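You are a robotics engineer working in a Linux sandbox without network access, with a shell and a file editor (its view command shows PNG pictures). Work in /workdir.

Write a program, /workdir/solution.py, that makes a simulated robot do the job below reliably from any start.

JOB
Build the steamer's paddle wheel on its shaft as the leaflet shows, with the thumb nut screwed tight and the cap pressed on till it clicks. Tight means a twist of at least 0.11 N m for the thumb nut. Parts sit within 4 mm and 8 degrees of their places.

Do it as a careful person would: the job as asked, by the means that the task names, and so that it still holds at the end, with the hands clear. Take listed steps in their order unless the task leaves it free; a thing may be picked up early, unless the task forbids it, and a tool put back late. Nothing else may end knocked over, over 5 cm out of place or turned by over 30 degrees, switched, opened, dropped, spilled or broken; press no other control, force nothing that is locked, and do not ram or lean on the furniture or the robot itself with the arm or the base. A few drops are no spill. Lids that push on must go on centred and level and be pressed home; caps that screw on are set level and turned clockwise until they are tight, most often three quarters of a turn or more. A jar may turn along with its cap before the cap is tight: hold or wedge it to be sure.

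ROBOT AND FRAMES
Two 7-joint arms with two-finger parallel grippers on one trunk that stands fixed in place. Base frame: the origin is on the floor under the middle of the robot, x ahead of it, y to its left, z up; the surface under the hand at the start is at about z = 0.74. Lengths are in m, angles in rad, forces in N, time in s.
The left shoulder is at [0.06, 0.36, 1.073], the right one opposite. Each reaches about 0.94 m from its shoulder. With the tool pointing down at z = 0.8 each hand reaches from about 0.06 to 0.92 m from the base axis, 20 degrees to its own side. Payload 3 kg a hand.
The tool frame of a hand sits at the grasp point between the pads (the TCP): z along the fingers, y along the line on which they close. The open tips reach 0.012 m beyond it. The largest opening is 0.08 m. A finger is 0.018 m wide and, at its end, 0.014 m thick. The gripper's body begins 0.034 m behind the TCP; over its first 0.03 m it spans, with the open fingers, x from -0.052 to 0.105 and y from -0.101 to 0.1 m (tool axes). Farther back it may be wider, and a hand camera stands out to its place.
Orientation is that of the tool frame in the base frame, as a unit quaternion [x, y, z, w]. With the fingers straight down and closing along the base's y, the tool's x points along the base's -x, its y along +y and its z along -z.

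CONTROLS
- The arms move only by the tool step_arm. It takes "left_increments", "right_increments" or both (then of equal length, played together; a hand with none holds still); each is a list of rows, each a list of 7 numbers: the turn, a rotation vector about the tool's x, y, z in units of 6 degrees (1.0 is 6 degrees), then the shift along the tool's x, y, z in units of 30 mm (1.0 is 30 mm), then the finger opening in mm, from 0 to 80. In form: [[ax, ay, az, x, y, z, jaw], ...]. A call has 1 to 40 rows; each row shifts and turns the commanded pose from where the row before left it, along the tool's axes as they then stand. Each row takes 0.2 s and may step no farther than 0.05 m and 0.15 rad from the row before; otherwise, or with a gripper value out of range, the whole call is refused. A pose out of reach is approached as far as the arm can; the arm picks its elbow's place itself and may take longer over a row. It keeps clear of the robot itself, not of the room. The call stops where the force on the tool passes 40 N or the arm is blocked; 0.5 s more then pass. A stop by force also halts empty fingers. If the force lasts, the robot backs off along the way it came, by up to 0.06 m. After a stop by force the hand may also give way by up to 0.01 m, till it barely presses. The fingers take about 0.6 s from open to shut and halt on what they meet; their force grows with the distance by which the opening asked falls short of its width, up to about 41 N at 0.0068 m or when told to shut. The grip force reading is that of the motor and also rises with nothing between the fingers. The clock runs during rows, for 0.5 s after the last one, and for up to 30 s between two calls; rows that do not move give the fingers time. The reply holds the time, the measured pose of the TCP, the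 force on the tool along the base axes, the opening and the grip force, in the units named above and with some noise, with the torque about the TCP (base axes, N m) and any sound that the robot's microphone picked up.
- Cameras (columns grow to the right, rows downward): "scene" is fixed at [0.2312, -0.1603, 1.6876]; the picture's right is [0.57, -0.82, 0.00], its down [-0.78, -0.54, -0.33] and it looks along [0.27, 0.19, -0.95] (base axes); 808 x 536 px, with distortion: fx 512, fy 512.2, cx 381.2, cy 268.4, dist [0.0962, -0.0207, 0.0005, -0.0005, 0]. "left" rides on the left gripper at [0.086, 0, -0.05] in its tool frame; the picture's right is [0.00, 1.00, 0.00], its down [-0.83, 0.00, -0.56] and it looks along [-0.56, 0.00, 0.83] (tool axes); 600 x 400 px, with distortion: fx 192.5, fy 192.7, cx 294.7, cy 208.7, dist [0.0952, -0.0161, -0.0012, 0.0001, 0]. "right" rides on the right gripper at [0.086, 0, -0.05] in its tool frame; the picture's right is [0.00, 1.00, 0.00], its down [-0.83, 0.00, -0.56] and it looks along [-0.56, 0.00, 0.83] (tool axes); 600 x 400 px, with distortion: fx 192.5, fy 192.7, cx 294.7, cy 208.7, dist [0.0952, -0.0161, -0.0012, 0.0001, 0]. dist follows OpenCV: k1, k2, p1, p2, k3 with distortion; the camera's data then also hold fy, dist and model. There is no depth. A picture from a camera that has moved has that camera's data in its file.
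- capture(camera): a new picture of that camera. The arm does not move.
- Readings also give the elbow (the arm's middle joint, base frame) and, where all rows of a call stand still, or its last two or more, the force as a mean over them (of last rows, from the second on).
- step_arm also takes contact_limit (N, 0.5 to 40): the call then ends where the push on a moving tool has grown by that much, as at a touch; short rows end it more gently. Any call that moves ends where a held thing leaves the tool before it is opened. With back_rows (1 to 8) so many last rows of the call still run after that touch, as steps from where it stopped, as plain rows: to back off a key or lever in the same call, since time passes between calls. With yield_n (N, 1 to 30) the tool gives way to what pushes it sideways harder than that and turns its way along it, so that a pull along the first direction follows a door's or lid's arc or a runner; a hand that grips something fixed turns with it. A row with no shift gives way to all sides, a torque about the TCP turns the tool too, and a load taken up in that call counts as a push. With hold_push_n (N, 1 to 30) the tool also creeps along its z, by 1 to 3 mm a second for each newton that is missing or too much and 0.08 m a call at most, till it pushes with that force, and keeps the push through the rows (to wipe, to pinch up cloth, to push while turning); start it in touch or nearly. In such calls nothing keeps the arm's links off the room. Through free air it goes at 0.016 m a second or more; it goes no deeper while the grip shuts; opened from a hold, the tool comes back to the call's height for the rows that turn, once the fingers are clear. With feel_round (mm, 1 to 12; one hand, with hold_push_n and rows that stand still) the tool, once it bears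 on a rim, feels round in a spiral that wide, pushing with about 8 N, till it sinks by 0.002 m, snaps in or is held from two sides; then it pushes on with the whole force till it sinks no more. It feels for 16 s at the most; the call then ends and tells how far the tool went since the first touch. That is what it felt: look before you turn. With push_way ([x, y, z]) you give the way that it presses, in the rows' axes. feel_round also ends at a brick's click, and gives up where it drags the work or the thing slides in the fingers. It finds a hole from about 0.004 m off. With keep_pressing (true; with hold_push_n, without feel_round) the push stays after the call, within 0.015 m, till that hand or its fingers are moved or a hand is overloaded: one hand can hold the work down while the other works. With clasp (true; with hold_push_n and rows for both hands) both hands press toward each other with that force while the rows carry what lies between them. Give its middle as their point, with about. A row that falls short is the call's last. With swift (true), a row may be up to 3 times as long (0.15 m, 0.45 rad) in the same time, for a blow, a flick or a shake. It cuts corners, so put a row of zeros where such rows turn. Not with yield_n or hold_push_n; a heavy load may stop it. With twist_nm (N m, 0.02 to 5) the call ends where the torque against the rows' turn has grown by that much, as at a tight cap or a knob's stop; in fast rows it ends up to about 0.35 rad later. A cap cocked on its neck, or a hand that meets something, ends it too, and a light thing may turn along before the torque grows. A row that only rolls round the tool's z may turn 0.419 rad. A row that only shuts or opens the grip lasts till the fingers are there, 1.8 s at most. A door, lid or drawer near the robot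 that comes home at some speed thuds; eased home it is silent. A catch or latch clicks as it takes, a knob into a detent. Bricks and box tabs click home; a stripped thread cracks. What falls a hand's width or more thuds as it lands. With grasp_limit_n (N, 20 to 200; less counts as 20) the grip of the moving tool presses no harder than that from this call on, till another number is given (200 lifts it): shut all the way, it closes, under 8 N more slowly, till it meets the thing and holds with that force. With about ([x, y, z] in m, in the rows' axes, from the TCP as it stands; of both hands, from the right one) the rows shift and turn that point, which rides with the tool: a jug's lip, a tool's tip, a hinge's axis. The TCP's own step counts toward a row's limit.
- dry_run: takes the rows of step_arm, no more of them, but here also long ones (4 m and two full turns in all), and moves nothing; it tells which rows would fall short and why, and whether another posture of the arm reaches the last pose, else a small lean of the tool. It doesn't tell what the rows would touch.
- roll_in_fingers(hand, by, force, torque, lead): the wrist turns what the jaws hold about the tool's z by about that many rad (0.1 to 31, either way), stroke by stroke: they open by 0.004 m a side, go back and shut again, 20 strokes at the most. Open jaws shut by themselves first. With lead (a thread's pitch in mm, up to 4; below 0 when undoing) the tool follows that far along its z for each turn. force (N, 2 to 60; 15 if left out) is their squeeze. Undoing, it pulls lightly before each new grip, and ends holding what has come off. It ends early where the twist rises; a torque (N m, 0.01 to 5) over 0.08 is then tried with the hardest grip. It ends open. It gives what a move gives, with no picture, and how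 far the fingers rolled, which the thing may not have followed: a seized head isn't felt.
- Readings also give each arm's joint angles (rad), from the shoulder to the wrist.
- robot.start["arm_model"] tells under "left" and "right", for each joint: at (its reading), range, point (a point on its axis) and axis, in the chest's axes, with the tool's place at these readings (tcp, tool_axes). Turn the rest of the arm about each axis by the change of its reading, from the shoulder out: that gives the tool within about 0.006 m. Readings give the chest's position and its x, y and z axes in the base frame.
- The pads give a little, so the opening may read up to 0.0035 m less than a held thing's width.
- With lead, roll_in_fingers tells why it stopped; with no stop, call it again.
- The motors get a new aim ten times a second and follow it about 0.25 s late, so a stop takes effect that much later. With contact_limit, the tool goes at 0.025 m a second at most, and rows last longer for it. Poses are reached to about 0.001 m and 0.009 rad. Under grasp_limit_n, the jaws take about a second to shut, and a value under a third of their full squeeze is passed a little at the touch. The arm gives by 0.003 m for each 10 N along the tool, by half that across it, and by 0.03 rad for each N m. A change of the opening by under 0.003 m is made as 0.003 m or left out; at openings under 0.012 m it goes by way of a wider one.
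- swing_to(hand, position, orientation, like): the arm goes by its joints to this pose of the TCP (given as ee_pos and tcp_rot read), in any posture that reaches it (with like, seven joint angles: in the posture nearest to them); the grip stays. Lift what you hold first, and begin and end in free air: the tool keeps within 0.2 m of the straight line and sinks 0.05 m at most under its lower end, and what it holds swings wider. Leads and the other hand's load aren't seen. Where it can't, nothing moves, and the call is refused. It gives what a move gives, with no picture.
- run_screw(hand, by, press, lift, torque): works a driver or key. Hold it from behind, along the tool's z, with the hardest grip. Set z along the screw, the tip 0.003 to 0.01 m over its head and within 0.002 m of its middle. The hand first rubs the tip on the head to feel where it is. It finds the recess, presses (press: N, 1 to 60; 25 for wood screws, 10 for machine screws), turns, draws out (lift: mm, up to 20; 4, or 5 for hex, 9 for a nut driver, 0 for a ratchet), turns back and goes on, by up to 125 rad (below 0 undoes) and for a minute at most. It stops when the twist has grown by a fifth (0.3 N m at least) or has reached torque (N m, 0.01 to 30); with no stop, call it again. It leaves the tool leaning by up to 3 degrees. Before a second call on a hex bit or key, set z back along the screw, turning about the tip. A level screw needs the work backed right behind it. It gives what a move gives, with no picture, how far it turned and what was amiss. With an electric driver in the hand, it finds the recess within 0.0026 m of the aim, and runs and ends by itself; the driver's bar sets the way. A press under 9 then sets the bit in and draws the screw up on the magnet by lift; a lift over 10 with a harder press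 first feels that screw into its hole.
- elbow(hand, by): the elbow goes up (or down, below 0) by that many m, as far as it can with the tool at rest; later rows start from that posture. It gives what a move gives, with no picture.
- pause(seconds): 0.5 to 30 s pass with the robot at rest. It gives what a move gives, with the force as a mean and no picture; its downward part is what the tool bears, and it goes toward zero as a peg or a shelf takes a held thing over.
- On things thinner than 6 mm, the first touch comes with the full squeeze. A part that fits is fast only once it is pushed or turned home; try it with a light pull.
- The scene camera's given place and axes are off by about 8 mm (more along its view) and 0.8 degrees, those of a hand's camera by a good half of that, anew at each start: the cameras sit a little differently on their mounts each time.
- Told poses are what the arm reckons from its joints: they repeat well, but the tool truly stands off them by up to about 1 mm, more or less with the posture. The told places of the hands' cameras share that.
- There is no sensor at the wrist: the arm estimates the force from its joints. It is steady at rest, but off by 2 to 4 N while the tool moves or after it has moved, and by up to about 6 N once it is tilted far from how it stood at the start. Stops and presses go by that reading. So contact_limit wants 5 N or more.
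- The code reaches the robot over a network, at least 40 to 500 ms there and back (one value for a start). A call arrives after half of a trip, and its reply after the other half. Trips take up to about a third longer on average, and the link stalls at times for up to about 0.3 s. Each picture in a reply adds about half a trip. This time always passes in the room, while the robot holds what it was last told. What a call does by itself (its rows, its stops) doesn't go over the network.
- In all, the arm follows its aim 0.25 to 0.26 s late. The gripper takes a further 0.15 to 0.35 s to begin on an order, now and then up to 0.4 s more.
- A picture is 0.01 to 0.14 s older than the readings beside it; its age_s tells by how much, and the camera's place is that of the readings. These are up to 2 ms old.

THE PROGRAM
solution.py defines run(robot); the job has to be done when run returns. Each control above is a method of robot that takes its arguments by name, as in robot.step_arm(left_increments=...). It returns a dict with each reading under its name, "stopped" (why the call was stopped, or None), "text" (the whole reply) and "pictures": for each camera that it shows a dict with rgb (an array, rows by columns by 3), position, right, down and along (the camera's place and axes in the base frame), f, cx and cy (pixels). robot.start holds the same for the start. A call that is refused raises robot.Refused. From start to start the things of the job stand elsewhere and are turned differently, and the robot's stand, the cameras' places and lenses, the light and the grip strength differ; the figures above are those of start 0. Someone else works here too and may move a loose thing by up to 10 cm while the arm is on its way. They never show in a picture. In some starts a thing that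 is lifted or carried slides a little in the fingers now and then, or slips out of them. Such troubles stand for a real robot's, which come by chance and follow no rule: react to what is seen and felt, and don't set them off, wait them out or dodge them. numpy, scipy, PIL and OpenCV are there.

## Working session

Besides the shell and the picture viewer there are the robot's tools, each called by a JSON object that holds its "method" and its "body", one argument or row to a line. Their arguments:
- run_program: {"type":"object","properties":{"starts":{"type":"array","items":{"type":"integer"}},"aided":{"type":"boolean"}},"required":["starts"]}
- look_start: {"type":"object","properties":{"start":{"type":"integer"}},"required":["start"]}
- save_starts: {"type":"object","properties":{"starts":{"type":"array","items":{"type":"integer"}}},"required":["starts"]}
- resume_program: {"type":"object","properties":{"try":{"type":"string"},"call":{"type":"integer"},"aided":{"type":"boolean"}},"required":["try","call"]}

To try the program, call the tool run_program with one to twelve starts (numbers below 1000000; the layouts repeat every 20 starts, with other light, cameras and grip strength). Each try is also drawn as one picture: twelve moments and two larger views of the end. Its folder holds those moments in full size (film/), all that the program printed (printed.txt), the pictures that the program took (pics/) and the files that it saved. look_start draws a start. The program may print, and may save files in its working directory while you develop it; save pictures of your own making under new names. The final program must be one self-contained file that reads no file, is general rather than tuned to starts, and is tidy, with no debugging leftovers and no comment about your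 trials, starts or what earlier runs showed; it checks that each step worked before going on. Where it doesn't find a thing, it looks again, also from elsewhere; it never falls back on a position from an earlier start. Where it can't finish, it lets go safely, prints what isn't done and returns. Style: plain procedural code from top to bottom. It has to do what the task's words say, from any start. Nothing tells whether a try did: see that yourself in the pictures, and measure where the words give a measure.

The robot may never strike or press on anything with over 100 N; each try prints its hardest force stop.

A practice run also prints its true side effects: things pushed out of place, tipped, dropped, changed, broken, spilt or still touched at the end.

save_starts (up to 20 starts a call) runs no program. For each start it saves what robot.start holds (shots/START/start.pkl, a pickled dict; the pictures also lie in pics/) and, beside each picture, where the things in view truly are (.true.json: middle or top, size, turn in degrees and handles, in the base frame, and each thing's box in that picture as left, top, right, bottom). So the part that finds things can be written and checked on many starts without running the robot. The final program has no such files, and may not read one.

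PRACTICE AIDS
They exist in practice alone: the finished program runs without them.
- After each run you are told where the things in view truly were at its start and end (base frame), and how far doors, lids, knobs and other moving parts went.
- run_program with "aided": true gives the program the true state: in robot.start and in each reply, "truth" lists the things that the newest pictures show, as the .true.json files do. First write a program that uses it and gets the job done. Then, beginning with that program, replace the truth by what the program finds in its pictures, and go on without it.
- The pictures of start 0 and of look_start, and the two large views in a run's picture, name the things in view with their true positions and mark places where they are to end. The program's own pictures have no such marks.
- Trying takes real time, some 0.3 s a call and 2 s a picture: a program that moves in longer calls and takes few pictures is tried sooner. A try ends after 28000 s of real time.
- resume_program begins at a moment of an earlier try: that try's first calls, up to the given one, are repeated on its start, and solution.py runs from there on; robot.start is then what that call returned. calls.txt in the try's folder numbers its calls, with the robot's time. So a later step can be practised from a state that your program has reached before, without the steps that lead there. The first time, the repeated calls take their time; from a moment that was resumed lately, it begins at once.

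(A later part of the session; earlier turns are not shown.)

```bash
cd /workdir/w && cat p7_job.py
```

```text
# ---------------------------------------------------------------- handling the parts

# For each kind of part: the height of the grip over its foot and its width there (mm), and the turn that repeats it.
GRIP = {"rim": (20, 25, 90), "sleeve": (49, 22, 0), "paddle": (62, 5, 180), "pulley": (14.5, 44, 90),
        "collar": (14, 22, 0), "nut": (17, 26, 0), "cap": (15.5, 16, 0)}
SEAT = {"rim": 26, "sleeve": 44, "top rim": 92, "pulley": 110, "collar": 122, "nut": 132, "cap": 148}
# How low each part's foot is brought before it is let go, and how low it must have come by then.
DEPTH = {"rim": (105, 116), "sleeve": (76, 114), "paddle": (26.8, 28.2), "pulley": (110.5, 116),
         "collar": (122, 135), "nut": (139.5, 143), "cap": (149.5, 152)}
SLOTS = [frame(yaw=n * np.pi / 4) @ frame((48 * MM, 0, 26 * MM)) for n in range(8)]
SHAFT_TIP = 0.157
LEAN = 18 * DEG


def top_hold(kind, yaw, lean):
    """The tool's pose, in a part's own frame, for the usual grip on its top."""
    return pointing((0, 0, (GRIP[kind][0] + 7 * abs(np.sin(lean))) * MM), yaw, lean)


def top_holds(kind):
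    turns = {"paddle": (0, 180), "rim": np.arange(22.5, 360, 45)}.get(kind, np.arange(0, 360, 15))
    leans = {"paddle": [LEAN], "rim": [0]}.get(kind, [0, LEAN, -LEAN])
    return [{"pose": top_hold(kind, turn * DEG, lean), "width": GRIP[kind][1], "aside": False, "cost": lean != leans[0]}
            for turn in turns for lean in leans]


def side_holds(kind):
    """Grips for a part that lies over, with the fingertips just short of its axis; the nearer its top the better."""
    top = 2 * middle_of(kind)[2]
    point, leans = (0, 0, top - min(0.014, 0.3 * top)), np.arange(-90 if kind == "paddle" else -180, 21, 10)
    return [{"pose": pointing(point, turn * DEG, lean * DEG) @ frame((0, 0, -0.0135)), "aside": True, "feel": True,
             "width": 34 if kind == "paddle" and turn % 180 else GRIP[kind][1],
             "cost": 4 + (kind != "paddle") * max(0, -45 - lean) / 4}
            for turn in range(0, 360, 90 if kind == "paddle" else 180) for lean in leans]


def slant_holds(kind):
    """Grips for a small part that lies on the wheel, slanting so that the palm keeps off the shaft."""
    return [{"pose": raised(top_hold(kind, turn * DEG, lean * DEG), 2 * MM), "width": GRIP[kind][1], "aside": False,
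             "cost": 3} for turn in range(0, 360, 15) for lean in (-45, -32, 32)]


def shaft_holds(part):
    """Grips for a part that hangs on the shaft: from straight above, no lower than the palm can come over its tip."""
    under_tip = WORLD["wheel"]["pose"][2, 3] + SHAFT_TIP - part["pose"][2, 3]
    short = max(0, under_tip - 0.031 - GRIP[part["kind"]][0] * MM)
    return [dict(hold, pose=raised(hold["pose"], short), feel=short > 0, lift=under_tip + 0.005)
            for hold in top_holds(part["kind"]) if not hold["cost"]]


def drags(part):
    """Ways to set the shut fingertips on top of a part; they are the last resort, till grips on it have failed."""
    middle = apply(part["pose"], middle_of(part["kind"]))
    top = middle + (0, 0, 0.1 * cover(SHAPES[part["kind"]], part["pose"], middle + (0, 0, 0.1), middle[None])[0])
    poses = [pointing(top, turn, lean) @ frame((0, 0, -0.0115 - 0.009 * abs(lean)))
             for turn in span(165, 30) * DEG for lean in (0, LEAN, -LEAN)]
    return [{"pose": inv(part["pose"]) @ pose, "width": 0, "aside": False, "drag": True,
             "cost": 40 - 18 * len(part.get("tried", ()))} for pose in poses]


def both_ends(kind, holds):
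    """These holds, and the same at the other end of a part whose ends are alike."""
    flip = flipped(kind)
    return holds + [dict(hold, pose=flip @ hold["pose"], flip=flip) for hold in holds if kind in TWO_ENDED]


def grasps(part):
    """The ways to take the part if the wheel were not there, easiest first: effort, hand and hold.

    A fallen part comes first if it lies on the wheel; else it comes last, when there is more room round it.
    """
    kind, points, ways = part["kind"], obstacles(part, WORLD["wheel"]), []
    holds, delay, floor = top_holds(kind), 0, min(BOARD_Z, cloud(part)[:, 2].min()) - 4 * MM
    if part["fallen"]:
        if kind != "rim":
            holds = both_ends(kind, holds + side_holds(kind) + slant_holds(kind) * int(kind != "paddle" and riding(part)))
        if np.linalg.norm((part["pose"] - WORLD["wheel"]["pose"])[:2, 3]) < 4 * MM and tilt_of(part["pose"]) < 20 * DEG:
            holds = shaft_holds(part)
        delay = -10 if riding(part) else 10
    if "place" not in part and not riding(part) and part.get("drags", 0) < 3:
        holds = holds + drags(part)
    for hold in holds:
        pose, jaw = part["pose"] @ hold["pose"], hold["width"] + 12
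        tips = apply(pose, lattice((-9, 9), (-jaw / 2 - 9, jaw / 2 + 9), 11.5) * MM)
        cost = hold["cost"] + 3 * sum(pose[:3, 0] @ old > 0.8 for old in part.get("tried", ()))
        if part["fallen"]:
            cost += delay + 20 * (1 + pose[2, 2]) + cramp(pose, hold["width"], points)
        usual, weight = ("left" if hold["aside"] else "right", 2) if kind == "paddle" else (ARM["busy"], 0.3)
        for hand in HANDS if pose[2, 2] < -0.6 and tips[:, 2].min() > floor else ():
            ways.append((cost + weight * (hand != usual) + effort(hand, pose, jaw, points), hand, hold))
    return sorted((way for way in ways if np.isfinite(way[0])), key=lambda way: way[0])


def crowded(pose, points, rimmed):
    """Whether the stand at this pose, with or without a rim on it, would touch any of the points."""
    away = np.linalg.norm(points[:, :2] - pose[:2, 3], axis=1)
    return (away < np.where(rimmed & (points[:, 2] > BOARD_Z + 0.023), 0.071, 0.047)).any()


def best_grasp(parts, ways, points):
    """Of these parts and their ways, the easiest with the wheel where it stands: effort, part, hand and hold."""
    pose, best = WORLD["wheel"]["pose"], (np.inf, None, None, None)
    if crowded(pose, points, True):
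        return best
    wheel = thinned(cloud(WORLD["wheel"]))
    at_wheel = {hand: effort(hand, pointing(apply(pose, (0, 0, SHAFT_TIP + 0.04)), 0), 40, points) for hand in HANDS}
    for part, own in zip(parts, ways):
        local = apply(inv(pose), cloud(part))
        if built("rim") and ((np.linalg.norm(local[:, :2], axis=1) < 0.07) & (local[:, 2] < 0.022)).any():
            continue
        for hard, hand, hold in own:
            if hard + at_wheel[hand] < best[0]:
                tool = part["pose"] @ hold["pose"]
                hard += at_wheel[hand] + cramp(tool, hold["width"] + 12, wheel)
                if hard < best[0] and forearm_clear(hand, posture(hand, tool), wheel):
                    best = hard, part, hand, hold
    return best


def riding(thing):
    """Whether a thing has fallen so that it lies on the wheel or leans on it."""
    return thing["fallen"] and crowded(WORLD["wheel"]["pose"], cloud(thing), bool(built("rim")))


def move_wheel(goal):
    """Lifts the stand a little by its shaft and sets it down at the goal."""
    wheel, points = WORLD["wheel"], obstacles(WORLD["wheel"])
    height, width = (0.143, 26) if built("nut") else (0.147, 7.5)
    shift, turn = (goal - wheel["pose"])[:3, 3] * (1, 1, 0), wrap(yaw_of(goal) - yaw_of(wheel["pose"]))

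    def grip(yaw, share=0.0):
        return pointing(apply(wheel["pose"], (0, 0, height)) + share * shift, yaw + share * turn)

    def cost(hand, yaw):
        efforts = [effort(hand, grip(yaw, share), 40, points) for share in (0, 0.5, 1)]
        if np.isinf(max(efforts)) or abs(posture(hand, grip(yaw, 1))[6] - posture(hand, grip(yaw))[6]) > abs(turn) + 1:
            return np.inf
        return max(efforts) + (hand != ARM["busy"])

    hard, hand, yaw = min((cost(hand, yaw), hand, yaw) for hand in HANDS if not ARM[hand]["load"]
                          for yaw in span(180, 20) * DEG)
    if np.isinf(hard):
        raise Unfinished("the stand cannot be moved")
    note("move wheel", hand, r1(shift, 1000), r1(turn / DEG))  #DEV
    take_turn(hand)
    travel(hand, raised(grip(yaw), 0.045), jaw=width + 14)
    if not sight([look(hand)], wheel):
        raise Setback("the stand is not where it was")
    before = wheel["pose"]
    if glide(hand, grip(yaw), pace=0.01, contact_limit=8):
        raise Setback("the fingers met something at the shaft")
    glide(hand, jaw=0)
    in_hand = inv(tool_of(hand)) @ before
    blocked = any(crowded(frame(share * shift) @ before, points, False) for share in np.linspace(0.1, 0.9, 9))
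    for share, pace in ((0, 0.003), (0.5, 0.008), (1, 0.008)):
        if glide(hand, raised(grip(yaw, share), 0.026 if blocked else 0.015), pace=pace, contact_limit=18):
            break
    glide(hand, raised(ARM[hand]["aim"], grip(yaw)[2, 3] - ARM[hand]["aim"][2, 3]), pace=0.002, contact_limit=15)
    glide(hand, jaw=width + 14)
    wheel["pose"] = frame((tool_of(hand) @ in_hand)[:3, 3], yaw_of(tool_of(hand) @ in_hand))
    glide(hand, raised(ARM[hand]["aim"], 0.045), pace=0.02)
    found = sight([look(hand)], wheel)
    WORLD["shifted"] = WORLD["shifted"] + (wheel["pose"] - before)[:3, 3] * (1, 1, 0)
    if not found:
        raise Setback("the stand is not where it was put")


def plan_grasp(parts):
    """The part to take next, and the hand and the hold for it; the stand is shifted first if it is in the way.

    If a part leans on the wheel so that there is no way to take it, the stand is drawn from under it.
    """
    wheel, board = WORLD["wheel"], inv(WORLD["board"]["pose"])
    points, riders = obstacles(wheel, *filter(riding, loose_things())), [cloud(part) for part in parts if riding(part)]
    here, ways = wheel["pose"], [grasps(part) for part in parts]
    least, best = best_grasp(parts, ways, points)[0], here
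    bounds = np.maximum(np.abs(apply(board, here[:3, 3])[:2]), (0.12, 0.27))
    for distance in np.arange(0.015, 0.16, 0.015) if np.isinf(least) or not riders else ():
        bother = 2 + 15 * distance
        for way in circle(distance, 16) if bother < least else ():
            path = [frame((*share * way, 0)) @ here for share in np.linspace(0.1, 1, 10)]
            on_board = (np.abs(apply(board, path[-1][:3, 3])[:2]) < bounds).all()
            if on_board and not any(crowded(pose, points, bool(built("rim"))) for pose in path):
                wheel["pose"] = path[-1]
                freed = riders and not crowded(path[-1], np.vstack(riders), True)
                hard = min(best_grasp(parts, ways, points)[0], 100 - 30 * distance if freed else np.inf) + bother
                least, best = (hard, path[-1]) if hard < least else (least, best)
    wheel["pose"] = here
    if np.isinf(least):
        raise Unfinished(f"there is no room to take the {parts[0]['kind']}")
    if best is not here:
        move_wheel(best)
    hard, *grasp = best_grasp(parts, ways, points)
    if np.isinf(hard):
        raise Setback("the stand is still in the way")
    note("grasp", parts[0]["kind"], grasp[1], r1(hard), grasp[2]["aside"], grasp[2]["width"], sm(grasp[0]["pose"] @ grasp[2]["pose"] @ twist([0, 0, 0, 0, np.pi, 0])))  #DEV
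    return grasp


def seat_pose(seat, turn=0.0):
    return WORLD["wheel"]["pose"] @ seat @ frame(yaw=turn)


def next_slot(hand, wanted):
    """Which of the wanted slots the hand reaches best; the stand is turned if it reaches none of them well."""
    points = obstacles(WORLD["wheel"])
    efforts = np.array([effort(hand, seat_pose(slot) @ top_hold("paddle", np.pi, LEAN), 17, points) for slot in SLOTS])
    easy = efforts < efforts.min() + 1
    if not easy.any():
        raise Unfinished("the rim's slots cannot be reached")
    steps = 0
    if not easy[wanted].any():
        steps = max(range(-3, 5), key=lambda k: (np.roll(easy, -k)[wanted].sum(), -abs(k)))
        move_wheel(WORLD["wheel"]["pose"] @ frame(yaw=steps * np.pi / 4))
    return min(wanted, key=lambda n: efforts[(n + steps) % 8])


def holding(part):
    """Whether the fingers are still as far apart as the part is wide."""
    return -3.5 < gap_of(part["hand"]) / MM - part["hold"]["width"] < 1.5


def take(part, hand, hold):
    """Steers the open fingers round the part by pictures and shuts them. Returns its pose in the hand."""
    kind, axis = part["kind"], hold["pose"][2, :3]
    back = -np.sign(axis[2]) * axis if abs(axis[2]) > 0.9 else np.array([0, 0, -1.0])

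    def short(distance):
        return part["pose"] @ hold["pose"] @ frame(distance * back)

    travel(hand, short(0.05), jaw=hold["width"] + 12)
    views = [look(hand)]
    if not sight(views, part):
        raise Setback(f"the {kind} is not where it was")
    met = glide(hand, short(0.018), contact_limit=8) or glide(hand, short(0), pace=0.005, contact_limit=8)
    if not met and hold.get("feel") and glide(hand, short(-0.008), pace=0.001, contact_limit=5):
        glide(hand, ARM[hand]["aim"] @ frame(0.7 * MM * back))
    if met or not sight(views + [look(hand)], part, reach=0):
        glide(hand, ARM[hand]["aim"] @ frame(0.05 * back), pace=0.015)
        raise Setback(f"the fingers did not come round the {kind}")
    glide(hand, jaw=0)
    grip = inv(tool_of(hand)) @ part["pose"] @ hold.get("flip", np.eye(4))
    grip[1, 3] -= apply(grip, (0, 0, apply(inv(grip), (0, 0, 0.005))[2]))[1]
    return grip


def pick(part, hand, hold):
    """Lifts the part from where it is."""
    part.setdefault("tried", []).append((part["pose"] @ hold["pose"])[:3, 0])
    take_turn(hand)
    grip = take(part, hand, hold)
    part.update(pose=grip, grip=grip, hand=hand, hold=hold)
    ARM[hand]["load"] = part
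    if holding(part):
        glide(hand, raised(ARM[hand]["aim"], hold.get("lift", 0.012)), pace=0.005)
    if not holding(part):
        raise Setback(f"the {part['kind']} is not in the fingers")
    part["tried"] = []


def drag(part, hand, hold):
    """Draws a part that the fingers cannot get round toward the open board, with the shut fingertips on its top."""
    points, own, tool = obstacles(part), thinned(cloud(part)), part["pose"] @ hold["pose"]
    near, off_middle = cKDTree(points[:, :2]), (tool - WORLD["board"]["pose"])[:2, 3]

    def openness(shift):
        steps = np.outer((0.25, 0.5, 0.75, 1), shift)
        if any(np.isinf(effort(hand, frame((*step, 0)) @ tool, 0, points)) for step in steps):
            return -np.inf
        gaps = [near.query(own[:, :2] + step)[0].min() for step in steps]
        return np.minimum(gaps, 0.04).sum() - 0.3 * np.linalg.norm((off_middle + shift) * (2, 1))

    shift = max([*circle(0.03, 16), *circle(0.05, 16)], key=openness)
    note("drag", r1(shift, 1000), r1(openness(shift), 1000))  #DEV
    part.update(tried=[], drags=part.get("drags", 0) + 1)
    take_turn(hand)
    travel(hand, raised(tool, 0.02), jaw=0)
    if glide(hand, raised(tool, -0.006), pace=0.0012, contact_limit=5):
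        pressed = raised(ARM[hand]["aim"], -2 * MM)
        glide(hand, pressed)
        note("pressed", ARM["reading"][hand + "_contact_force"])  #DEV
        ARM[hand]["aim"] = pressed
        glide(hand, frame((*shift, 0)) @ pressed, pace=0.002, contact_limit=11)
< truncated lines 286-376 >
...re is room for the hand to lean."""
    part, points = ARM[hand]["load"], obstacles()
    upright = wrap(np.arctan2(-part["pose"][0, 2], -part["pose"][2, 2]) + np.pi / 2) - np.pi / 2
    for lean in np.clip(upright, -60 * DEG, LEAN) * np.linspace(1, 0, 25):
        level = pointing((0, 0, 0), 0, lean)
        level = raised(level, BOARD_Z + hanging(hand, level))
        if room(level, 0, points) > 3 * MM:
            break
    spots = apply(WORLD["board"]["pose"], lattice(span(0.11, 0.01), span(0.27, 0.01), 0)) * (1, 1, 0)
    clear = cKDTree(points[:, :2]).query(spots[:, :2])[0]
    poses = [(frame(spots[n], yaw) @ level, clear[n])
             for n in np.argsort(-clear)[:120:4] for yaw in span(165, 30) * DEG]
    costs = [effort(hand, pose, part["hold"]["width"] + 13, points) - 150 * min(gap, 0.09) for pose, gap in poses]
    note("set down", part["kind"], r1(upright / DEG), r1(lean / DEG), r1(min(costs)))  #DEV
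    if np.isfinite(min(costs)):
        take_turn(hand)
        travel(hand, raised(poses[np.argmin(costs)][0], 0.02))
    aim = ARM[hand]["aim"]
    glide(hand, raised(aim, BOARD_Z + hanging(hand, aim) - 0.004 - aim[2, 3]), pace=0.0012, contact_limit=5)
    let_go(hand)


def lower(part, seat, depth, enough):
    """Brings the held part over its seat, steering by pictures of both, and lowers its foot to that depth.

    If it bears on the shaft's shoulder, it is pushed harder, and one with a square hole is turned to and fro.
    If it bears on anything else, it is tried a little nearer and farther, as the camera judges that least well.
    """
    kind, hand, turn, high = part["kind"], part["hand"], plan_seat(part, seat), SHAFT_TIP + 0.03
    entry = seat[2, 3] + 6 * MM if kind == "paddle" else SHAFT_TIP
    stages = [(0.03, 0.035), (0.014, 0.01), (0.004, 0.005)][kind != "paddle":]
    pushes = [(7, 0), (14, 0)] + [(10, 5), (10, -5), (10, 10), (10, -10)] * (kind in ("rim", "pulley"))

    def over(height, nudge=0.0, more=0):
        pose = raised(seat_pose(seat, turn + more * DEG), height - seat[2, 3]) @ inv(part["pose"])
        return frame(nudge * unit(pose[:3, 0] * (1, 1, 0))) @ pose

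    take_turn(hand)
    travel(hand, over(high))
    for nudge in np.array([0, 0, 1, -1, 2, -2]) * (1.2 if kind == "paddle" else 0.7) * MM:
        views = []
        for height, pace in stages:
            aim_at_wheel(part, views)
            glide(hand, over(entry + height, nudge), pace=pace, contact_limit=8)
        for limit, more in pushes:
            if more:
                glide(hand, over(foot_height(part) + 2 * MM, nudge, more))
            glide(hand, over(depth, nudge, more), pace=0.0015, contact_limit=limit)
            note("lowered", kind, r1(foot_height(part), 1000), "of", r1(depth, 1000), "nudge", r1(nudge, 1000), more)  #DEV
            if not enough < foot_height(part) < entry - 3 * MM:
                break
        if foot_height(part) < enough and holding(part):
            return turn
        glide(hand, raised(ARM[hand]["aim"], high - foot_height(part)), pace=0.015)
    set_down(hand)
    raise Setback(f"the {kind} does not go on")


def height_over_seat(part, seat, turn, views):
    """How far over its seat the views show a part that was let go on the wheel; infinite if they do not show it."""
    kind, wheel = part["kind"], WORLD["wheel"]
    part["pose"] = seat_pose(seat, turn)
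    if kind == "paddle":
        loosen(part, 0.3, 0.3, 0.3, 2, 0.5, 2)
    else:
        search(views, part, z=np.arange(-2, 82 if kind == "sleeve" else 34, 1.0), yaw=span(12 * (kind == "rim"), 1.5),
               blocks=others(part))
        loosen(part, 1, 1, 2, 2, 2, 3 * (kind in ANGULAR))
    fit(views, [standing(wheel, views[0]["hand"]), part], others(part, wheel))
    offset = inv(seat_pose(seat, turn)) @ part["pose"]
    note("on wheel", sm(offset), r1(part["match"] * 100))  #DEV
    if part["match"] < 0.5:
        return np.inf
    if not built("rim"):
        wheel["pose"] = wheel["pose"] @ frame(yaw=yaw_of(offset))
    return offset[2, 3]


def seated(part, seat, turn, hand):
    """Whether the part that was let go sits in its place; if it does not seem to, it is looked at from two sides."""
    height = height_over_seat(part, seat, turn, [look(hand)])
    if height > 2.5 * MM:
        middle = apply(seat_pose(seat), middle_of(part["kind"]))
        views = [view_from(hand, middle, 0.2, yaw * DEG, 0) for yaw in (-50, 50)]
        height = height_over_seat(part, seat, turn, views) if sight(views, WORLD["wheel"], reach=2) else np.inf
    if np.isinf(height):
        raise Setback(f"the {part['kind']} is not seen on the wheel")
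    return height < 2.5 * MM


def build_in(part, seat):
    WORLD["things"] = [thing for thing in WORLD["things"] if thing is not part]
    WORLD["built"].append((part["kind"], seat))
    SHAPES["wheel"] = joined(WORLD["built"])


def leaning(slot, lean):
    """A paddle that leans sideways in its slot."""
    return item("paddle", seat_pose(slot) @ twist([0, 0, 5 * MM, lean, 0, 0]) @ frame((0, 0, -5 * MM)))


def lean_in(slot, views):
    """How far the paddle in this slot is seen to lean, and how clearly it is seen."""
    blocks = [(SHAPES[kind], seat_pose(seat)) for kind, seat in WORLD["built"] if not np.allclose(seat, slot)]
    score, lean = max((search(views, leaning(slot, lean), blocks=blocks).max(), lean) for lean in span(9, 1.5) * DEG)
    note("lean", r1(lean / DEG), r1(score, 100))  #DEV
    return lean, score


def doubtful_slots(felt):
    """Looks down on the wheel from two sides for paddles that lean or are not seen well, and are yet to be felt."""
    hand, wheel = ARM["busy"], WORLD["wheel"]
    views = [view_from(hand, apply(wheel["pose"], (0, 0, 0.09)), 0.21, yaw * DEG, -22 * DEG) for yaw in (-45, 45)]
    if not sight(views, wheel):
        raise Setback("the stand is not where it was")
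    seen = [lean_in(slot, views) for slot in SLOTS]
    return [n for n, (lean, score) in enumerate(seen) if felt.count(n) < (2 if abs(lean) > 4 * DEG else score < 0.17)]


def right_paddle(slot):
    """Takes the paddle in this slot between the fingers and sets it upright. If they feel none, it counts as lost."""
    hand, there = "right", True

    def grip(lean=0.0):
        upright = seat_pose(slot) @ top_hold("paddle", np.pi, LEAN)
        return frame(apply(leaning(slot, lean)["pose"], (0, 0, 0.064)) - upright[:3, 3]) @ upright

    take_turn(hand)
    travel(hand, raised(grip(), 0.035), jaw=16)
    views = [look(hand)]
    if not sight(views, WORLD["wheel"]):
        raise Setback("the stand is not where it was")
    astride = grip(lean_in(slot, views)[0])
    glide(hand, raised(astride, 0.024), pace=0.008)
    if not glide(hand, astride, pace=0.004, contact_limit=6):
        glide(hand, grip(), pace=0.002)
        glide(hand, jaw=0)
        there = gap_of(hand) > 1.5 * MM
        note("felt", gap_of(hand))  #DEV
        glide(hand, jaw=14)
    glide(hand, raised(ARM[hand]["aim"], 0.035), pace=0.01)
    if not there:
        WORLD["built"] = [(kind, seat) for kind, seat in WORLD["built"] if not np.allclose(seat, slot)]
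        WORLD["things"].append(item("paddle", frame()))
        SHAPES["wheel"] = joined(WORLD["built"])
        raise Setback("a paddle is out of its slot")


def right_paddles():
    """Sees that all paddles stand upright in their slots, so that the top rim meets all their tabs."""
    felt = []
    while wanted := doubtful_slots(felt):
        felt.append(next_slot("right", wanted))
        right_paddle(SLOTS[felt[-1]])


def screw_down(nut):
    """Runs the nut down its thread till the wrist feels the twist rise, and turns it on with the hardest grip.

    It is tight when it takes the stand round with it, or when the twist has risen at once three times running.
    """
    hand, wheel, points, stops = nut["hand"], WORLD["wheel"], obstacles(WORLD["wheel"]), 0
    grip = apply(wheel["pose"], (0, 0, (SEAT["nut"] + GRIP["nut"][0]) * MM))
    yaw = yaw_of(ARM[hand]["aim"]) + np.pi
    yaw += min(span(90, 15) * DEG, key=lambda turn: abs(turn) + max(
        effort(hand, pointing(grip, yaw + turn + more * DEG), 40, points) for more in (-40, 0, 40)))
    glide(hand, jaw=40)
    glide(hand, pointing(grip + (0, 0, foot_height(nut) - SEAT["nut"] * MM), yaw))
    for _ in range(9):
        reply = call("roll_in_fingers", hand, by=25, lead=1.25, force=15, torque=0.16)
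        if not reply["stopped"]:
            stops = 0
            continue
        stops, before = stops + (reply["fingers rolled"] < 1), wheel["pose"]
        glide(hand, pointing(grip, yaw + 20 * DEG), jaw=40)
        glide(hand, jaw=0)
        for turn in (5, -10, -25):
            glide(hand, pointing(grip, yaw + turn * DEG))
            sight([look(hand)], wheel, reach=1, turn=16)
            note("tighten", turn, r1(yaw_of(inv(before) @ wheel["pose"]) / DEG))  #DEV
            if yaw_of(inv(before) @ wheel["pose"]) < -7 * DEG or stops == 3:
                return
    let_go(hand)
    raise Unfinished("the thumb nut does not come tight")


def press_home(cap):
    """Pushes the cap down the shaft, harder each time, till it is heard to click."""
    hand = cap["hand"]
    for limit in (12, 20, 30):
        glide(hand, raised(ARM[hand]["aim"], -0.012), pace=0.002, contact_limit=limit)
        note("cap", limit, r1(foot_height(cap), 1000))  #DEV
        if any(word in ARM["reading"]["text"] for word in ("snap", "click")):
            return
    raise Setback("the cap does not click")


def retrieve(part, hand, hold):
    """Picks up a fallen part: a paddle so that it can go straight on, any other to stand it on the board again."""
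    pick(part, hand, hold)
    if part["kind"] != "paddle":
        regroup()
    elif hold["aside"]:
        hand_over(part)


def fit_next():
    """The leaflet's next step: takes the part, sets it in its place and sees that it sits there."""
    name = steps_left()[0]
    kind = name.split()[-1]
    free = [n for n, slot in enumerate(SLOTS) if not any(np.allclose(slot, seat) for seat in built("paddle"))]
    seats = [SLOTS[n] for n in free] if kind == "paddle" else [frame((0, 0, SEAT[name] * MM))]
    part = ARM["left"]["load"] or ARM["right"]["load"]
    if part:
        hand = part["hand"]
    else:
        parts = [thing for thing in WORLD["things"] if thing["kind"] == kind]
        for part, seat in product(parts, seats):
            offset = inv(seat_pose(seat)) @ part["pose"]
            if kind != "cap" and np.linalg.norm(offset[:3, 3]) < 2.5 * MM and tilt_of(offset) < 10 * DEG:
                return build_in(part, seat)
        if kind == "rim":
            parts = [min(parts, key=lambda part: np.linalg.norm((part["pose"] - WORLD["wheel"]["pose"])[:2, 3]))]
        part, hand, hold = plan_grasp(parts)
        if "drag" in hold:
            return drag(part, hand, hold)
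        if part["fallen"]:
            return retrieve(part, hand, hold)
        if name == "top rim":
            right_paddles()
    seat = SLOTS[next_slot(hand, free)] if kind == "paddle" else seats[0]
    if not part["hand"]:
        pick(part, hand, hold)
    turn = lower(part, seat, *np.array(DEPTH[kind]) * MM)
    if kind == "nut":
        screw_down(part)
    if kind == "cap":
        press_home(part)
    let_go(hand)
    if kind == "cap" or seated(part, seat, turn, hand):
        build_in(part, seat)
    elif kind == "nut":
        raise Unfinished("the thumb nut jams before it is down")
    else:
        print(f"The {name} has caught above its place and is taken off again.")
        part["fallen"] = True


# ---------------------------------------------------------------- the job

STEPS = ["rim", "sleeve"] + ["paddle"] * 8 + ["top rim", "pulley", "collar", "nut", "cap"]


def steps_left():
    return STEPS[len(WORLD["built"]) - 1:]


def take_stock():
    WORLD.update(things=[], leaflet=frame((0.88, 0, BOARD_Z)), built=[("stand", np.eye(4))])
    WORLD.update(wall=0.5, shifted=np.zeros(3), tours=0)
    SHAPES["wheel"] = joined(WORLD["built"])
    views = survey()
    parts = [item(kind, frame()) for kind in ("wheel", "rim", "rim", "sleeve", "pulley", "nut", "collar", "cap")]
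    WORLD.update(things=WORLD["things"] + parts, wheel=parts[0])
    locate_all(parts, views)


def free_hand(hand, keep):
    """Opens fingers that have lost their load, and sets down a load that is not to be kept."""
    part = ARM[hand]["load"]
    if part and not holding(part):
        part.update(pose=frame(), hand=None)
        ARM[hand]["load"] = None
    elif part and not keep:
        set_down(hand)
    if not ARM[hand]["load"] and ARM[hand]["jaw"] == 0:
        glide(hand, jaw=min(80, gap_of(hand) / MM + 14))


def regroup():
    """Looks where the things are now. A hand keeps its load only if that can go on the wheel as it is held."""
    for hand in HANDS:
        part = ARM[hand]["load"]
        free_hand(hand, part and not part["hold"]["aside"] and (part["kind"] == "paddle" or not part["fallen"]))
    wheel = WORLD["wheel"]
    views = locate_all([wheel])
    if not (ARM["left"]["load"] or ARM["right"]["load"]):
        lost = [thing for thing in loose_things()
                if thing is not wheel and ("tried" in thing or not unmoved(thing, views))]
        note("lost", [thing["kind"] for thing in lost])  #DEV
        for thing in lost:
            thing.pop("place", None)
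            thing["pose"] = frame()
        for thing in lost:
            track_down(thing, views)


def persist(step):
    """Does a step, and after each setback does it anew."""
    for attempt in range(7):
        try:
            if attempt:
                regroup()
            return step()
        except (Setback, ARM["robot"].Refused) as setback:
            print(f"Setback: {setback}.")
            say(f"#{DEV['n']} Setback: {setback}."); save(f"sb{DEV['n']}")  #DEV
    raise Unfinished("one setback followed another")


def put_back():
    """Returns the stand to where it stood, if it had to be shifted far."""
    if np.linalg.norm(WORLD["shifted"]) > 0.03:
        move_wheel(frame(-WORLD["shifted"]) @ WORLD["wheel"]["pose"])


def stand_back():
    """Sets down whatever is still held, and lifts both hands clear."""
    for hand in HANDS:
        try:
            free_hand(hand, keep=False)
            glide(hand, raised(ARM[hand]["aim"], max(0, FREE_Z + 0.05 - ARM[hand]["aim"][2, 3])))
        except (Setback, ARM["robot"].Refused) as trouble:
            print(f"The {hand} hand is not clear: {trouble}.")


def run(robot):
    wake(robot)
    try:
        take_stock()
        rounds = []
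        while steps_left() and rounds.count(steps_left()) < 9:
            rounds.append(steps_left())
            persist(fit_next)
        persist(put_back)
    except (Unfinished, Setback, robot.Refused) as trouble:
        print(f"Stopped: {trouble}.")
    stand_back()
    print(f"Not fitted: {', '.join(steps_left())}." if steps_left() else "The paddle wheel is built.")
```

```bash
cd /workdir/w && sed -n 284,380p p7_job.py; cat t90.py; cat t73.py; cat off.py
```

```text
        ARM[hand]["aim"] = pressed
        glide(hand, frame((*shift, 0)) @ pressed, pace=0.002, contact_limit=11)
        note("dragged", ARM["reading"][hand + "_contact_force"], gap_of(hand))  #DEV
    glide(hand, raised(ARM[hand]["aim"], 0.03), pace=0.01)
    regroup()


def hand_over(part):
    """Passes a paddle that is held from its side to the other hand, which takes its free end in the usual way."""
    giver, taker, points = part["hand"], other_hand(part["hand"]), obstacles()
    given = inv(part["pose"])
    hold = max(both_ends("paddle", top_holds("paddle")),
               key=lambda hold: np.linalg.norm(apply(hold["pose"], EYE[:3, 3]) - apply(given, (0, 0, -0.07))))
    waiting = hold["pose"] @ frame((0, 0, -0.12))

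    def cost(pose):
        upward = max((pose @ given)[2, 2], (pose @ waiting)[2, 2]) > 0.2
        if upward or (pose @ (waiting - given))[1, 3] * SIDE[taker] < 0.07:
            return np.inf
        return effort(giver, pose @ given, 40, points) + sum(
            effort(taker, pose @ way, 40, points) for way in (hold["pose"], waiting))

    meeting = min((twist([0.5, 0, 1.05, *turn]) for turn in Rotation.random(1500, RANDOM).as_rotvec()), key=cost)
    note("meet", r1(cost(meeting)), r1((meeting @ given)[:3, 2], 10), r1((meeting @ waiting)[:3, 2], 10))  #DEV
    if np.isinf(cost(meeting)):
        raise Setback("the hands cannot meet")
    travel(giver, meeting @ given)
    if not holding(part):
        raise Setback("the paddle has left the fingers")
    offered = dict(part, pose=tool_of(giver) @ part["pose"], hand=None)
    travel(taker, offered["pose"] @ waiting)
    grip = take(offered, taker, hold)
    if not holding({"hand": taker, "hold": hold}):
        raise Setback("the other hand did not get the paddle")
    glide(giver, jaw=part["hold"]["width"] + 14)
    part.update(pose=grip, grip=grip, hand=taker, hold=hold)
    ARM[giver]["load"], ARM[taker]["load"] = None, part
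    glide(giver, ARM[giver]["aim"] @ frame((0, 0, -0.08)), pace=0.02)


def plan_seat(part, seat):
    """The turn about its own axis at which the held part is best brought to its seat."""
    if part["kind"] == "paddle":
        return np.pi * (part["pose"][0, 0] < 0)
    points = obstacles(WORLD["wheel"])
    over = frame((0, 0, max(seat[2, 3], 0.1)))
    return min(np.arange(0, 360, GRIP[part["kind"]][2] or 15) * DEG,
               key=lambda turn: effort(part["hand"], seat_pose(over, turn) @ inv(part["pose"]), 40, points))


def foot_height(part):
    """How high the held part's foot is over the stand's."""
    return (inv(WORLD["wheel"]["pose"]) @ tool_of(part["hand"]) @ part["pose"])[2, 3]


def slip_of(part, views):
    """How far the held part has slid (mm) and turned (degrees) in the fingers. Drops views from before a slide."""
    slides, turns = np.arange(-13, 3.1, 0.5), span(12 * (part["kind"] == "rim"), 1.5)
    before, now = (search([view], dict(part, pose=part["grip"]), z=slides, yaw=turns, level=True)
                   for view in views[-2:])
    row, column = np.unravel_index((now + np.maximum(before, before.max() - 0.08)).argmax(), now.shape)
    if before[row, column] < before.max() - 0.08:
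        del views[:-1]
    return slides[column], turns[row]


def aim_at_wheel(part, views):
    """Adds a view of the wheel and the held part, and corrects the places of both; the part may have slid down."""
    if not holding(part):
        raise Setback(f"the {part['kind']} has left the fingers")
    views.append(look(part["hand"]))
    slide, turn = slip_of(part, views) if len(views) > 1 else (0, 0)
    slid = abs(slide) > 1.4 or turn != 0
    part["pose"] = part["grip"] @ frame((0, 0, slid * slide * MM), turn * DEG)
    if slid: note("slide", slide, turn, len(views))  #DEV
    if part["kind"] == "paddle" and (slid or part["fallen"]):
        loosen(part, 1.5, 0.2, 1, 0.3, 1.5, 1)
    else:
        loosen(part, 0.2, 0.2, 0.2 + slid, 0.3, 0.15 + slid, 1 * (part["kind"] in ANGULAR))
    if not sight(views[-2:], WORLD["wheel"], [part], reach=4 * (len(views) == 1)):
        raise Setback("the stand is not where it was")


def let_go(hand, rise=0.04):
    part = ARM[hand]["load"]
    glide(hand, jaw=min(80, gap_of(hand) / MM + 13))
    part.update(pose=tool_of(hand) @ part["pose"], hand=None)
    ARM[hand]["load"] = None
    glide(hand, raised(ARM[hand]["aim"], rise), pace=0.02)


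def set_down(hand):
    """Sets the hand's load on a clear spot of the board, as nearly upright as there is room for the hand to lean."""
    part, points = ARM[hand]["load"], obstacles()
    upright = wrap(np.arctan2(-part["pose"][0, 2], -part["pose"][2, 2]) + np.pi / 2) - np.pi / 2
    for lean in np.clip(upright, -60 * DEG, LEAN) * np.linspace(1, 0, 25):
        level = pointing((0, 0, 0), 0, lean)
"""mocked: move_wheel, drag, upside-down cap"""
from t73 import *
import off
off.note=print
def sm2(T): return sm(T)
log=[]
def glide(hand,goal=None,jaw=None,pace=0.035,rest=0,**o):
    if goal is not None: ARM[hand]['aim']=goal; ARM['reading'][hand+'_ee_pos']=goal[:3,3].tolist(); ARM['reading'][hand+'_tcp_rot']=Rotation.from_matrix(goal[:3,:3]).as_quat().tolist()
    print('  glide',hand,None if goal is None else r1(goal[:3,3],1000),jaw,pace,o); return 'x' if o.get('contact_limit')==5 else None
off.glide=glide; off.travel=lambda h,g,jaw=None: glide(h,g,jaw); off.look=lambda h:None; off.sight=lambda *a,**k:True; off.regroup=lambda:print('regroup')
st('038_start714','12'); move_wheel(frame((.02,.03,0))@WORLD['wheel']['pose'])
st('038_start707','9'); P=[t for t in WORLD['things'] if t['kind']=='paddle']; t0=time.time(); g=plan_grasp(P); drag(*g); print(time.time()-t0)
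st('038_start701','14'); c=[t for t in WORLD['things'] if t['kind']=='cap'][0]
for yaw in (0,1,2):
    c.update(pose=frame((.572,.3996,.7515),yaw)@flipped('cap'),fallen=True); part,hand,hold=plan_grasp([c])
    part.update(pose=inv(hold['pose']),hand=hand,hold=hold); ARM[hand]['load']=part; set_down(hand); print('tilt',tilt_of(part['pose'])/DEG)
from off import *
def st(r,n):
    arm,mount,world,_,_,reading=pickle.load(open(rundir(r)+f'/state_{n}.pkl','rb')); ARM.update(arm,reading=reading); MOUNT.update(mount); WORLD.update(world); SHAPES['wheel']=joined(WORLD['built'])
if __name__=='__main__':
    st('031_start414','sb403'); R=ARM['reading']
    for h in HANDS: print(h,R[h+'_joint angles'],R[h+'_elbow'],R[h+'_ee_pos'],r1(apply(tool_of(h),(0,0,-.2)),1000))
    p=forward('right',np.array([1.1,0.8,0,1.4,-1,.8,-1.4]))[0]; print(r1(p[:3,3],1000),r1(apply(p,(0,0,-.2)),1000)); print(r1(ARM['right']['point'],1000), ARM['right']['range'])
"""offline access to a run"""
import sys,os,glob,pickle,time,json; sys.path.insert(0,'/workdir/w')
for _f in sorted(glob.glob('/workdir/w/p[0-9]_*.py')): exec(open(_f).read())
from io_ import load
DEV={}
def note(*a): pass
def keep_hunt(*a): pass
def near_truth(*a): pass
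def r1(v, k=1): return np.round(np.array(v) * k, 1)
_s=open('/workdir/w/vis.py').read(); exec(_s[_s.index('def draw('):])
def rundir(r): return glob.glob(f'/workdir/runs/{int(r):03d}_*')[0] if not str(r).count('_') else f'/workdir/runs/{r}'
def views_of(r,only=None):
    d=rundir(r); out={}
    F=sorted([f for f in glob.glob(d+'/pics/*.png') if '/000_' not in f and 'scene' not in f],key=lambda f:int(os.path.basename(f).split('_')[0]))
    for m,f in list(zip(pickle.load(open(d+'/views.pkl','rb'))[::-1],F[::-1]))[::-1]:
        assert m['hand'] in f
        if only and m['n'] not in only: continue
        v=make_view(m['hand'],load(f),m['tool'],m['gap']); v['cam']=v['told']; v['told']=m['told']; v['file']=f"      {m['n']}{m['hand'][0]}.png"; v['path']=f; v['n']=m['n']; out[m['n']]=v
    return out
def redo(r,k,V=None):
    V=V or views_of(r); f=pickle.load(open(rundir(r)+'/fits.pkl','rb'))[k]
    MOUNT.clear(); MOUNT.update(f['mount'])
    if f['built']: SHAPES['wheel']=joined(f['built'])
    vs=[dict(V[n],slack=s,bias=b) for n,s,b in f['views']]
    return vs,f['things'],[(SHAPES[k],p) for k,p in f['blocks']],f
def mounts(): return [sm(EYE@MOUNT[h]@inv(EYE)) for h in HANDS if h in MOUNT]
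NAMES = {'wheel shaft stand': 'stand', 'wheel rim': 'rim', 'spacer sleeve': 'sleeve', 'paddle board': 'paddle',
         'belt pulley': 'pulley', 'thrust collar': 'collar', 'thumb nut': 'nut', 'shaft cap': 'cap'}
def true_things(start):
    out=[]
    for f in sorted(glob.glob(f'/workdir/shots/{start%20}/pics/*.true.json')):
        for t in json.load(open(f))['things']:
            k=NAMES.get(t['name'])
            if k and not any(np.linalg.norm(o['pose'][:2,3]-t['centre'][:2])<0.004 for o in out):
                out.append(item(k,frame((*t['centre'][:2],t['foot_top_z'][0]),t['yaw']*DEG)))
    return out
def probe_views(d):
    out=[]
    for f in sorted(glob.glob(f'/workdir/runs/{d}/pics/*.png')):
        if '/000_' in f: continue
        hand=f.split('_')[-1][:-4]; v=make_view(hand,load(f)); v['tool']=v['told']@inv(EYE); v['file']=f; out.append(v)
    return out
def table_of(r):
    ns=[v['n'] for v in pickle.load(open(rundir(r)+'/views.pkl','rb'))][:8]; V=list(views_of(r,ns).values()); WORLD['table']=find_table(V) if len(V)==8 else apply(WORLD['board']['pose'], lattice(span(0.17, 0.004), span(0.4, 0.004), 0))[:, :2]
```

```bash
cd /workdir/w && cat p3_move.py p4_plan.py
```

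```text
# ---------------------------------------------------------------- the arms

ARM = {}
BOARD_Z = 0.749
HANDS = ("left", "right")
SIDE = {"left": 1, "right": -1}


class Unfinished(Exception):
    """A step of the job cannot be done."""


class Setback(Exception):
    """Something is not as expected; the step can be tried again."""


def wake(robot):
    start = robot.start
    chest = frame(start["chest position"])
    ARM.update(robot=robot, reading=start)
    for hand in HANDS:
        model = start["arm_model"][hand]
        rest = frame(model["tcp"])
        rest[:3, :3] = Rotation.from_matrix(np.array(model["tool_axes"]).T).as_matrix()
        ARM[hand] = {"aim": tool_of(hand), "jaw": 80.0, "rest": chest @ rest, "at": np.array(model["at"]),
                     "range": np.array(model["range"]), "axis": unit(np.array(model["axis"])),
                     "point": apply(chest, model["point"]), "load": None, "ground": BOARD_Z}


def other_hand(hand):
    return HANDS[hand == "left"]


def tool_of(hand):
    pose = frame(ARM["reading"][hand + "_ee_pos"])
    pose[:3, :3] = Rotation.from_quat(ARM["reading"][hand + "_tcp_rot"]).as_matrix()
    return pose


def gap_of(hand):
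    return ARM["reading"][hand + "_finger_gap"]


def pointing(p, yaw, lean=0.0):
    """A tool pose, fingers down, facing along yaw with the camera behind; lean lowers the camera's side."""
    return frame(p, yaw) @ twist([0, 0, 0, 0, np.pi - lean, 0])


def forward(hand, angles):
    """The tool's pose at these joint angles, and the direction and place of each joint's axis."""
    arm = ARM[hand]
    turns = Rotation.from_rotvec(arm["axis"] * (angles - arm["at"])[:, None]).as_matrix()
    pose, link, axes, points = np.eye(4), np.eye(4), [], []
    for turn, axis, point in zip(turns, arm["axis"], arm["point"]):
        axes.append(pose[:3, :3] @ axis)
        points.append(apply(pose, point))
        link[:3, :3], link[:3, 3] = turn, point - turn @ point
        pose = pose @ link
    return pose @ arm["rest"], np.array(axes), np.array(points)


def posture(hand, goal):
    """Joint angles that reach the goal with the elbow up and well within their ranges, or None."""
    arm = ARM[hand]
    low, high = arm["range"].T
    offset = goal[:3, 3] - arm["point"][0]
    angles = np.array([np.arctan2(offset[1], offset[0]) * arm["axis"][0, 2], 0.3, 0, 1.9, 0, 0.9, 0])
    pose, axes, _ = forward(hand, angles)
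    roll = untwist(inv(pose) @ frame() @ np.block([[goal[:3, :3], pose[:3, 3:]], [np.zeros(3), 1]]))[5]
    angles[6] = roll * np.sign(axes[6] @ pose[:3, 2])
    moving = [0, 1, 3, 4, 5, 6]
    for _ in range(40):
        pose, axes, points = forward(hand, angles)
        miss = np.r_[goal[:3, 3] - pose[:3, 3], Rotation.from_matrix(goal[:3, :3] @ pose[:3, :3].T).as_rotvec()]
        if np.abs(miss).max() < 5e-4:
            middle = (low[6] + high[6]) / 2
            angles[6] = middle + wrap(angles[6] - middle)
            spare = np.where(np.arange(7) == 3, 0.05, 0.15)
            within = (angles > low + spare).all() and (angles < high - spare).all()
            return angles if within and angles[3] > 0.75 else None
        rates = np.c_[np.cross(axes, pose[:3, 3] - points), axes][moving].T
        change = rates.T @ np.linalg.solve(rates @ rates.T + 1e-4 * np.eye(6), miss)
        angles[moving] += change / max(1, np.abs(change).max() / 0.4)
    return None


def strain(angles):
    """How awkward a posture is: stretched or folded, or with the wrist nearly straight or rolled far."""
    excess = [3 * (1.3 - angles[3]), 8 * (angles[3] - 2.75), 2 * (0.45 - angles[5])]
    return (np.maximum(excess, 0) ** 2).sum() + 0.3 * angles[4] ** 2 + 0.03 * (angles[6] + np.pi / 4) ** 2


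def call(control, hand, **options):
    """Runs one of the robot's own routines; the hand's aim is afterwards where it stands."""
    ARM["reading"] = reply = getattr(ARM["robot"], control)(hand=hand, **options)
    ARM[hand]["aim"] = tool_of(hand)
    return reply


def glide(hand, goal=None, jaw=None, pace=0.035, rest=0, **options):
    """Moves the tool along a straight line. Returns why it was stopped, or None."""
    arm = ARM[hand]
    start = arm["aim"]
    goal = start if goal is None else goal
    arm["jaw"] = arm["jaw"] if jaw is None else float(jaw)
    turn, shift = untwist(inv(start) @ goal)[3:], goal[:3, 3] - start[:3, 3]
    count = min(40 - rest, int(max(np.linalg.norm(shift) / pace, np.linalg.norm(turn) / 0.12)) + 1)
    rows = []
    for n in range(count):
        axes = start[:3, :3] @ Rotation.from_rotvec(turn * n / count).as_matrix()
        rows.append([*(turn / count / (6 * DEG)), *(axes.T @ shift / count / 0.03), arm["jaw"]])
    rows = [[float(x) for x in row] for row in rows] + [[0] * 6 + [arm["jaw"]]] * rest
    ARM["reading"] = reply = ARM["robot"].step_arm(**{hand + "_increments": rows}, **options)
    miss = untwist(inv(goal) @ tool_of(hand))
    lost = reply["stopped"] or "hold_push_n" in options or np.abs(miss / np.repeat([3 * MM, 2 * DEG], 3)).max() > 1
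    arm["aim"] = tool_of(hand) if lost else goal @ twist(miss * 0.5)
    return reply["stopped"]


def swing(hand, goal, halvings=2):
    """Goes through free air by the joints, into the elbow-up posture; a way that is refused is gone in halves."""
    angles = posture(hand, goal)
    if angles is None:
        raise Setback(f"the {hand} hand cannot reach {np.round(goal[:3, 3], 3)}")
    try:
        call("swing_to", hand, position=goal[:3, 3].tolist(), like=angles.tolist(),
             orientation=Rotation.from_matrix(goal[:3, :3]).as_quat().tolist())
    except ARM["robot"].Refused:
        note("refused", r1(ARM["reading"][hand + "_joint angles"], 1), r1(angles), halvings)  #DEV
        if not halvings:
            raise
        halfway = forward(hand, (ARM["reading"][hand + "_joint angles"] + angles) / 2)[0]
        swing(hand, raised(halfway, max(0, BOARD_Z + 0.3 - halfway[2, 3])), halvings - 1)
        swing(hand, goal, halvings - 1)


def look(hand):
    """A new picture from the hand's camera, placed by the same readings that the moves go by."""
    view = make_view(hand, ARM["robot"].capture(camera=hand)["pictures"][hand], gap=gap_of(hand))
    view["tool"] = view["told"] @ inv(EYE)
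    view["tool"][:3, 3] = tool_of(hand)[:3, 3]
    view["told"] = view["tool"] @ EYE
    return view


def viewpoint(target, distance, yaw, lean):
    """The tool pose from which the hand's camera has the target in the middle of its picture."""
    pose = pointing((0, 0, 0), yaw, lean)
    eye = pose @ EYE
    pose[:3, 3] = np.asarray(target) - distance * eye[:3, 2] - eye[:3, 3]
    return pose


# ---------------------------------------------------------------- room for the hand

FREE_Z = BOARD_Z + 0.18
WORLD = {}
BODY = [(-32, 32, -102, 102, -100, -34), (-52, 0, -30, 30, -100, -36), (30, 110, -26, 26, -85, -33),
        (-55, 55, -55, 55, -200, -100), (-95, 95, -95, 95, -300, -200)]
LEAFLET = np.array([(0.55 * h - 0.006, y, h) for h in np.arange(0, 0.27, 0.012) for y in span(0.26, 0.012)])


def hand_boxes(jaw):
    """The low and high corners of the boxes that hold the hand, in the tool's frame."""
    finger = [(-9, 9, jaw / 2, jaw / 2 + 15, -10, 12), (-11, 11, jaw / 2, jaw / 2 + 27, -36, -10)]
    boxes = np.array(BODY + finger + [(x0, x1, -y1, -y0, z0, z1) for x0, x1, y0, y1, z0, z1 in finger]) * MM
    return boxes[:, 0::2], boxes[:, 1::2]


def built(kind):
    """The seats on the stand that hold a part of this kind."""
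    return [seat for other, seat in WORLD["built"] if other == kind]


def others(*things):
    """The shape and pose of all else that is known to stand about."""
    return [(SHAPES[t["kind"]], t["pose"]) for t in WORLD["things"]
            if not t["hand"] and not any(t is thing for thing in things)]


def thinned(points):
    return points[np.unique(np.round(points / (4 * MM)), axis=0, return_index=True)[1]]


def obstacles(*but):
    """Points on and within everything that stands on the board, and on the leaflet behind it."""
    clouds = [apply(pose, model["point"] * (1, share, 1)) for model, pose in others(*but) for share in (1, 0.33)]
    return thinned(np.vstack(clouds + [apply(WORLD["leaflet"], LEAFLET)]))


def room(pose, jaw, points):
    """How far the hand at this pose is from the nearest of the points and the wall, and its body from the board."""
    low, high = hand_boxes(jaw)
    local = apply(inv(pose), points)
    local = local[(np.abs(local[:, :2]) < 0.15).all(1), None]
    gaps = np.linalg.norm(np.maximum(np.maximum(low - local, local - high), 0), axis=2)
    lowest = pose[2, 3] + np.minimum(low * pose[2, :3], high * pose[2, :3]).sum(1)
    leftmost = pose[1, 3] + np.maximum(low * pose[1, :3], high * pose[1, :3]).sum(1)
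    return min(gaps.min(initial=0.04), lowest[:len(BODY)].min() - BOARD_Z, WORLD["wall"] - leftmost.max())


def forearm_clear(hand, angles, points):
    """Whether the forearm's lower end, which stands out toward the other arm, keeps clear of the points."""
    _, axes, joints = forward(hand, angles)
    middles = joints[5] + SIDE[hand] * lattice((0, 0.06, 0.12), (0, -0.04, -0.078), 0) @ axes[4:]
    return cdist(middles, points).min() > 0.063


def cramp(pose, jaw, points):
    """How badly the hand lacks room at this pose."""
    clear = room(pose, jaw, points)
    return (max(0, 0.018 - clear) / 0.007) ** 2 if clear > 2.5 * MM else np.inf


def berth(hand):
    """Where a hand waits; the left one keeps off the wall that stands beyond that end of the board."""
    return pointing((0.37, WORLD["wall"] - 0.13 if hand == "left" else -0.48, 1.05), 0)


def effort(hand, pose, jaw, points):
    """How bad a pose is to work at; infinite where it is out of reach or has no room."""
    tight = cramp(pose, jaw, points)
    angles = posture(hand, pose) if np.isfinite(tight) else None
    above = raised(pose, max(0.04, FREE_Z + 0.06 - pose[2, 3]))
    if angles is None or not forearm_clear(hand, angles, points) or posture(hand, above) is None:
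        return np.inf
    apart = np.linalg.norm((apply(pose, (0, 0, -0.25)) - berth(other_hand(hand))[:3, 3])[:2])
    return strain(angles) + tight + (max(0, 0.27 - apart) / 0.02) ** 2


def hanging(hand, pose):
    """How far the hand and its load reach below the TCP."""
    load = ARM[hand]["load"]
    points = np.array([[0, 0, 0.015], [0.11, 0, -0.033]])
    if load:
        points = np.vstack([points, apply(load["pose"], SHAPES[load["kind"]]["point"])])
    return -(points @ pose[2, :3]).min()


def travel(hand, goal, jaw=None):
    """Goes up, across in the free air over the board, and down to the goal."""
    start, leaflet, route = ARM[hand]["aim"], apply(WORLD["leaflet"], LEAFLET), None
    for extra in np.arange(0, 0.1, 0.015):
        ends = [raised(p, max(0, FREE_Z + extra + hanging(hand, p) - p[2, 3])) for p in (start, goal)]
        first, last = (posture(hand, p) for p in ends)
        if last is None:
            continue
        route = ends
        if first is None:
            break
        way = [forward(hand, first + t * (last - first))[0] for t in np.linspace(0.1, 0.9, 7)]
        if all(p[2, 3] - hanging(hand, p) > FREE_Z - 0.004 and room(p, 80, leaflet) > 0.005 for p in way):
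            break
    if route is None:
        raise Setback(f"the {hand} hand cannot reach {np.round(goal[:3, 3], 3)}")
    if route[0][2, 3] > start[2, 3] + 2 * MM:
        glide(hand, route[0], pace=0.045)
    swing(hand, route[1])
    if glide(hand, goal, jaw, contact_limit=12):
        raise Setback("the hand met something on its way down")


def take_turn(hand):
    """Parks the other hand out of this one's way."""
    ARM["busy"], other = hand, other_hand(hand)
    if np.linalg.norm((tool_of(other) - berth(other))[:3, 3]) > 0.02:
        travel(other, berth(other))
```

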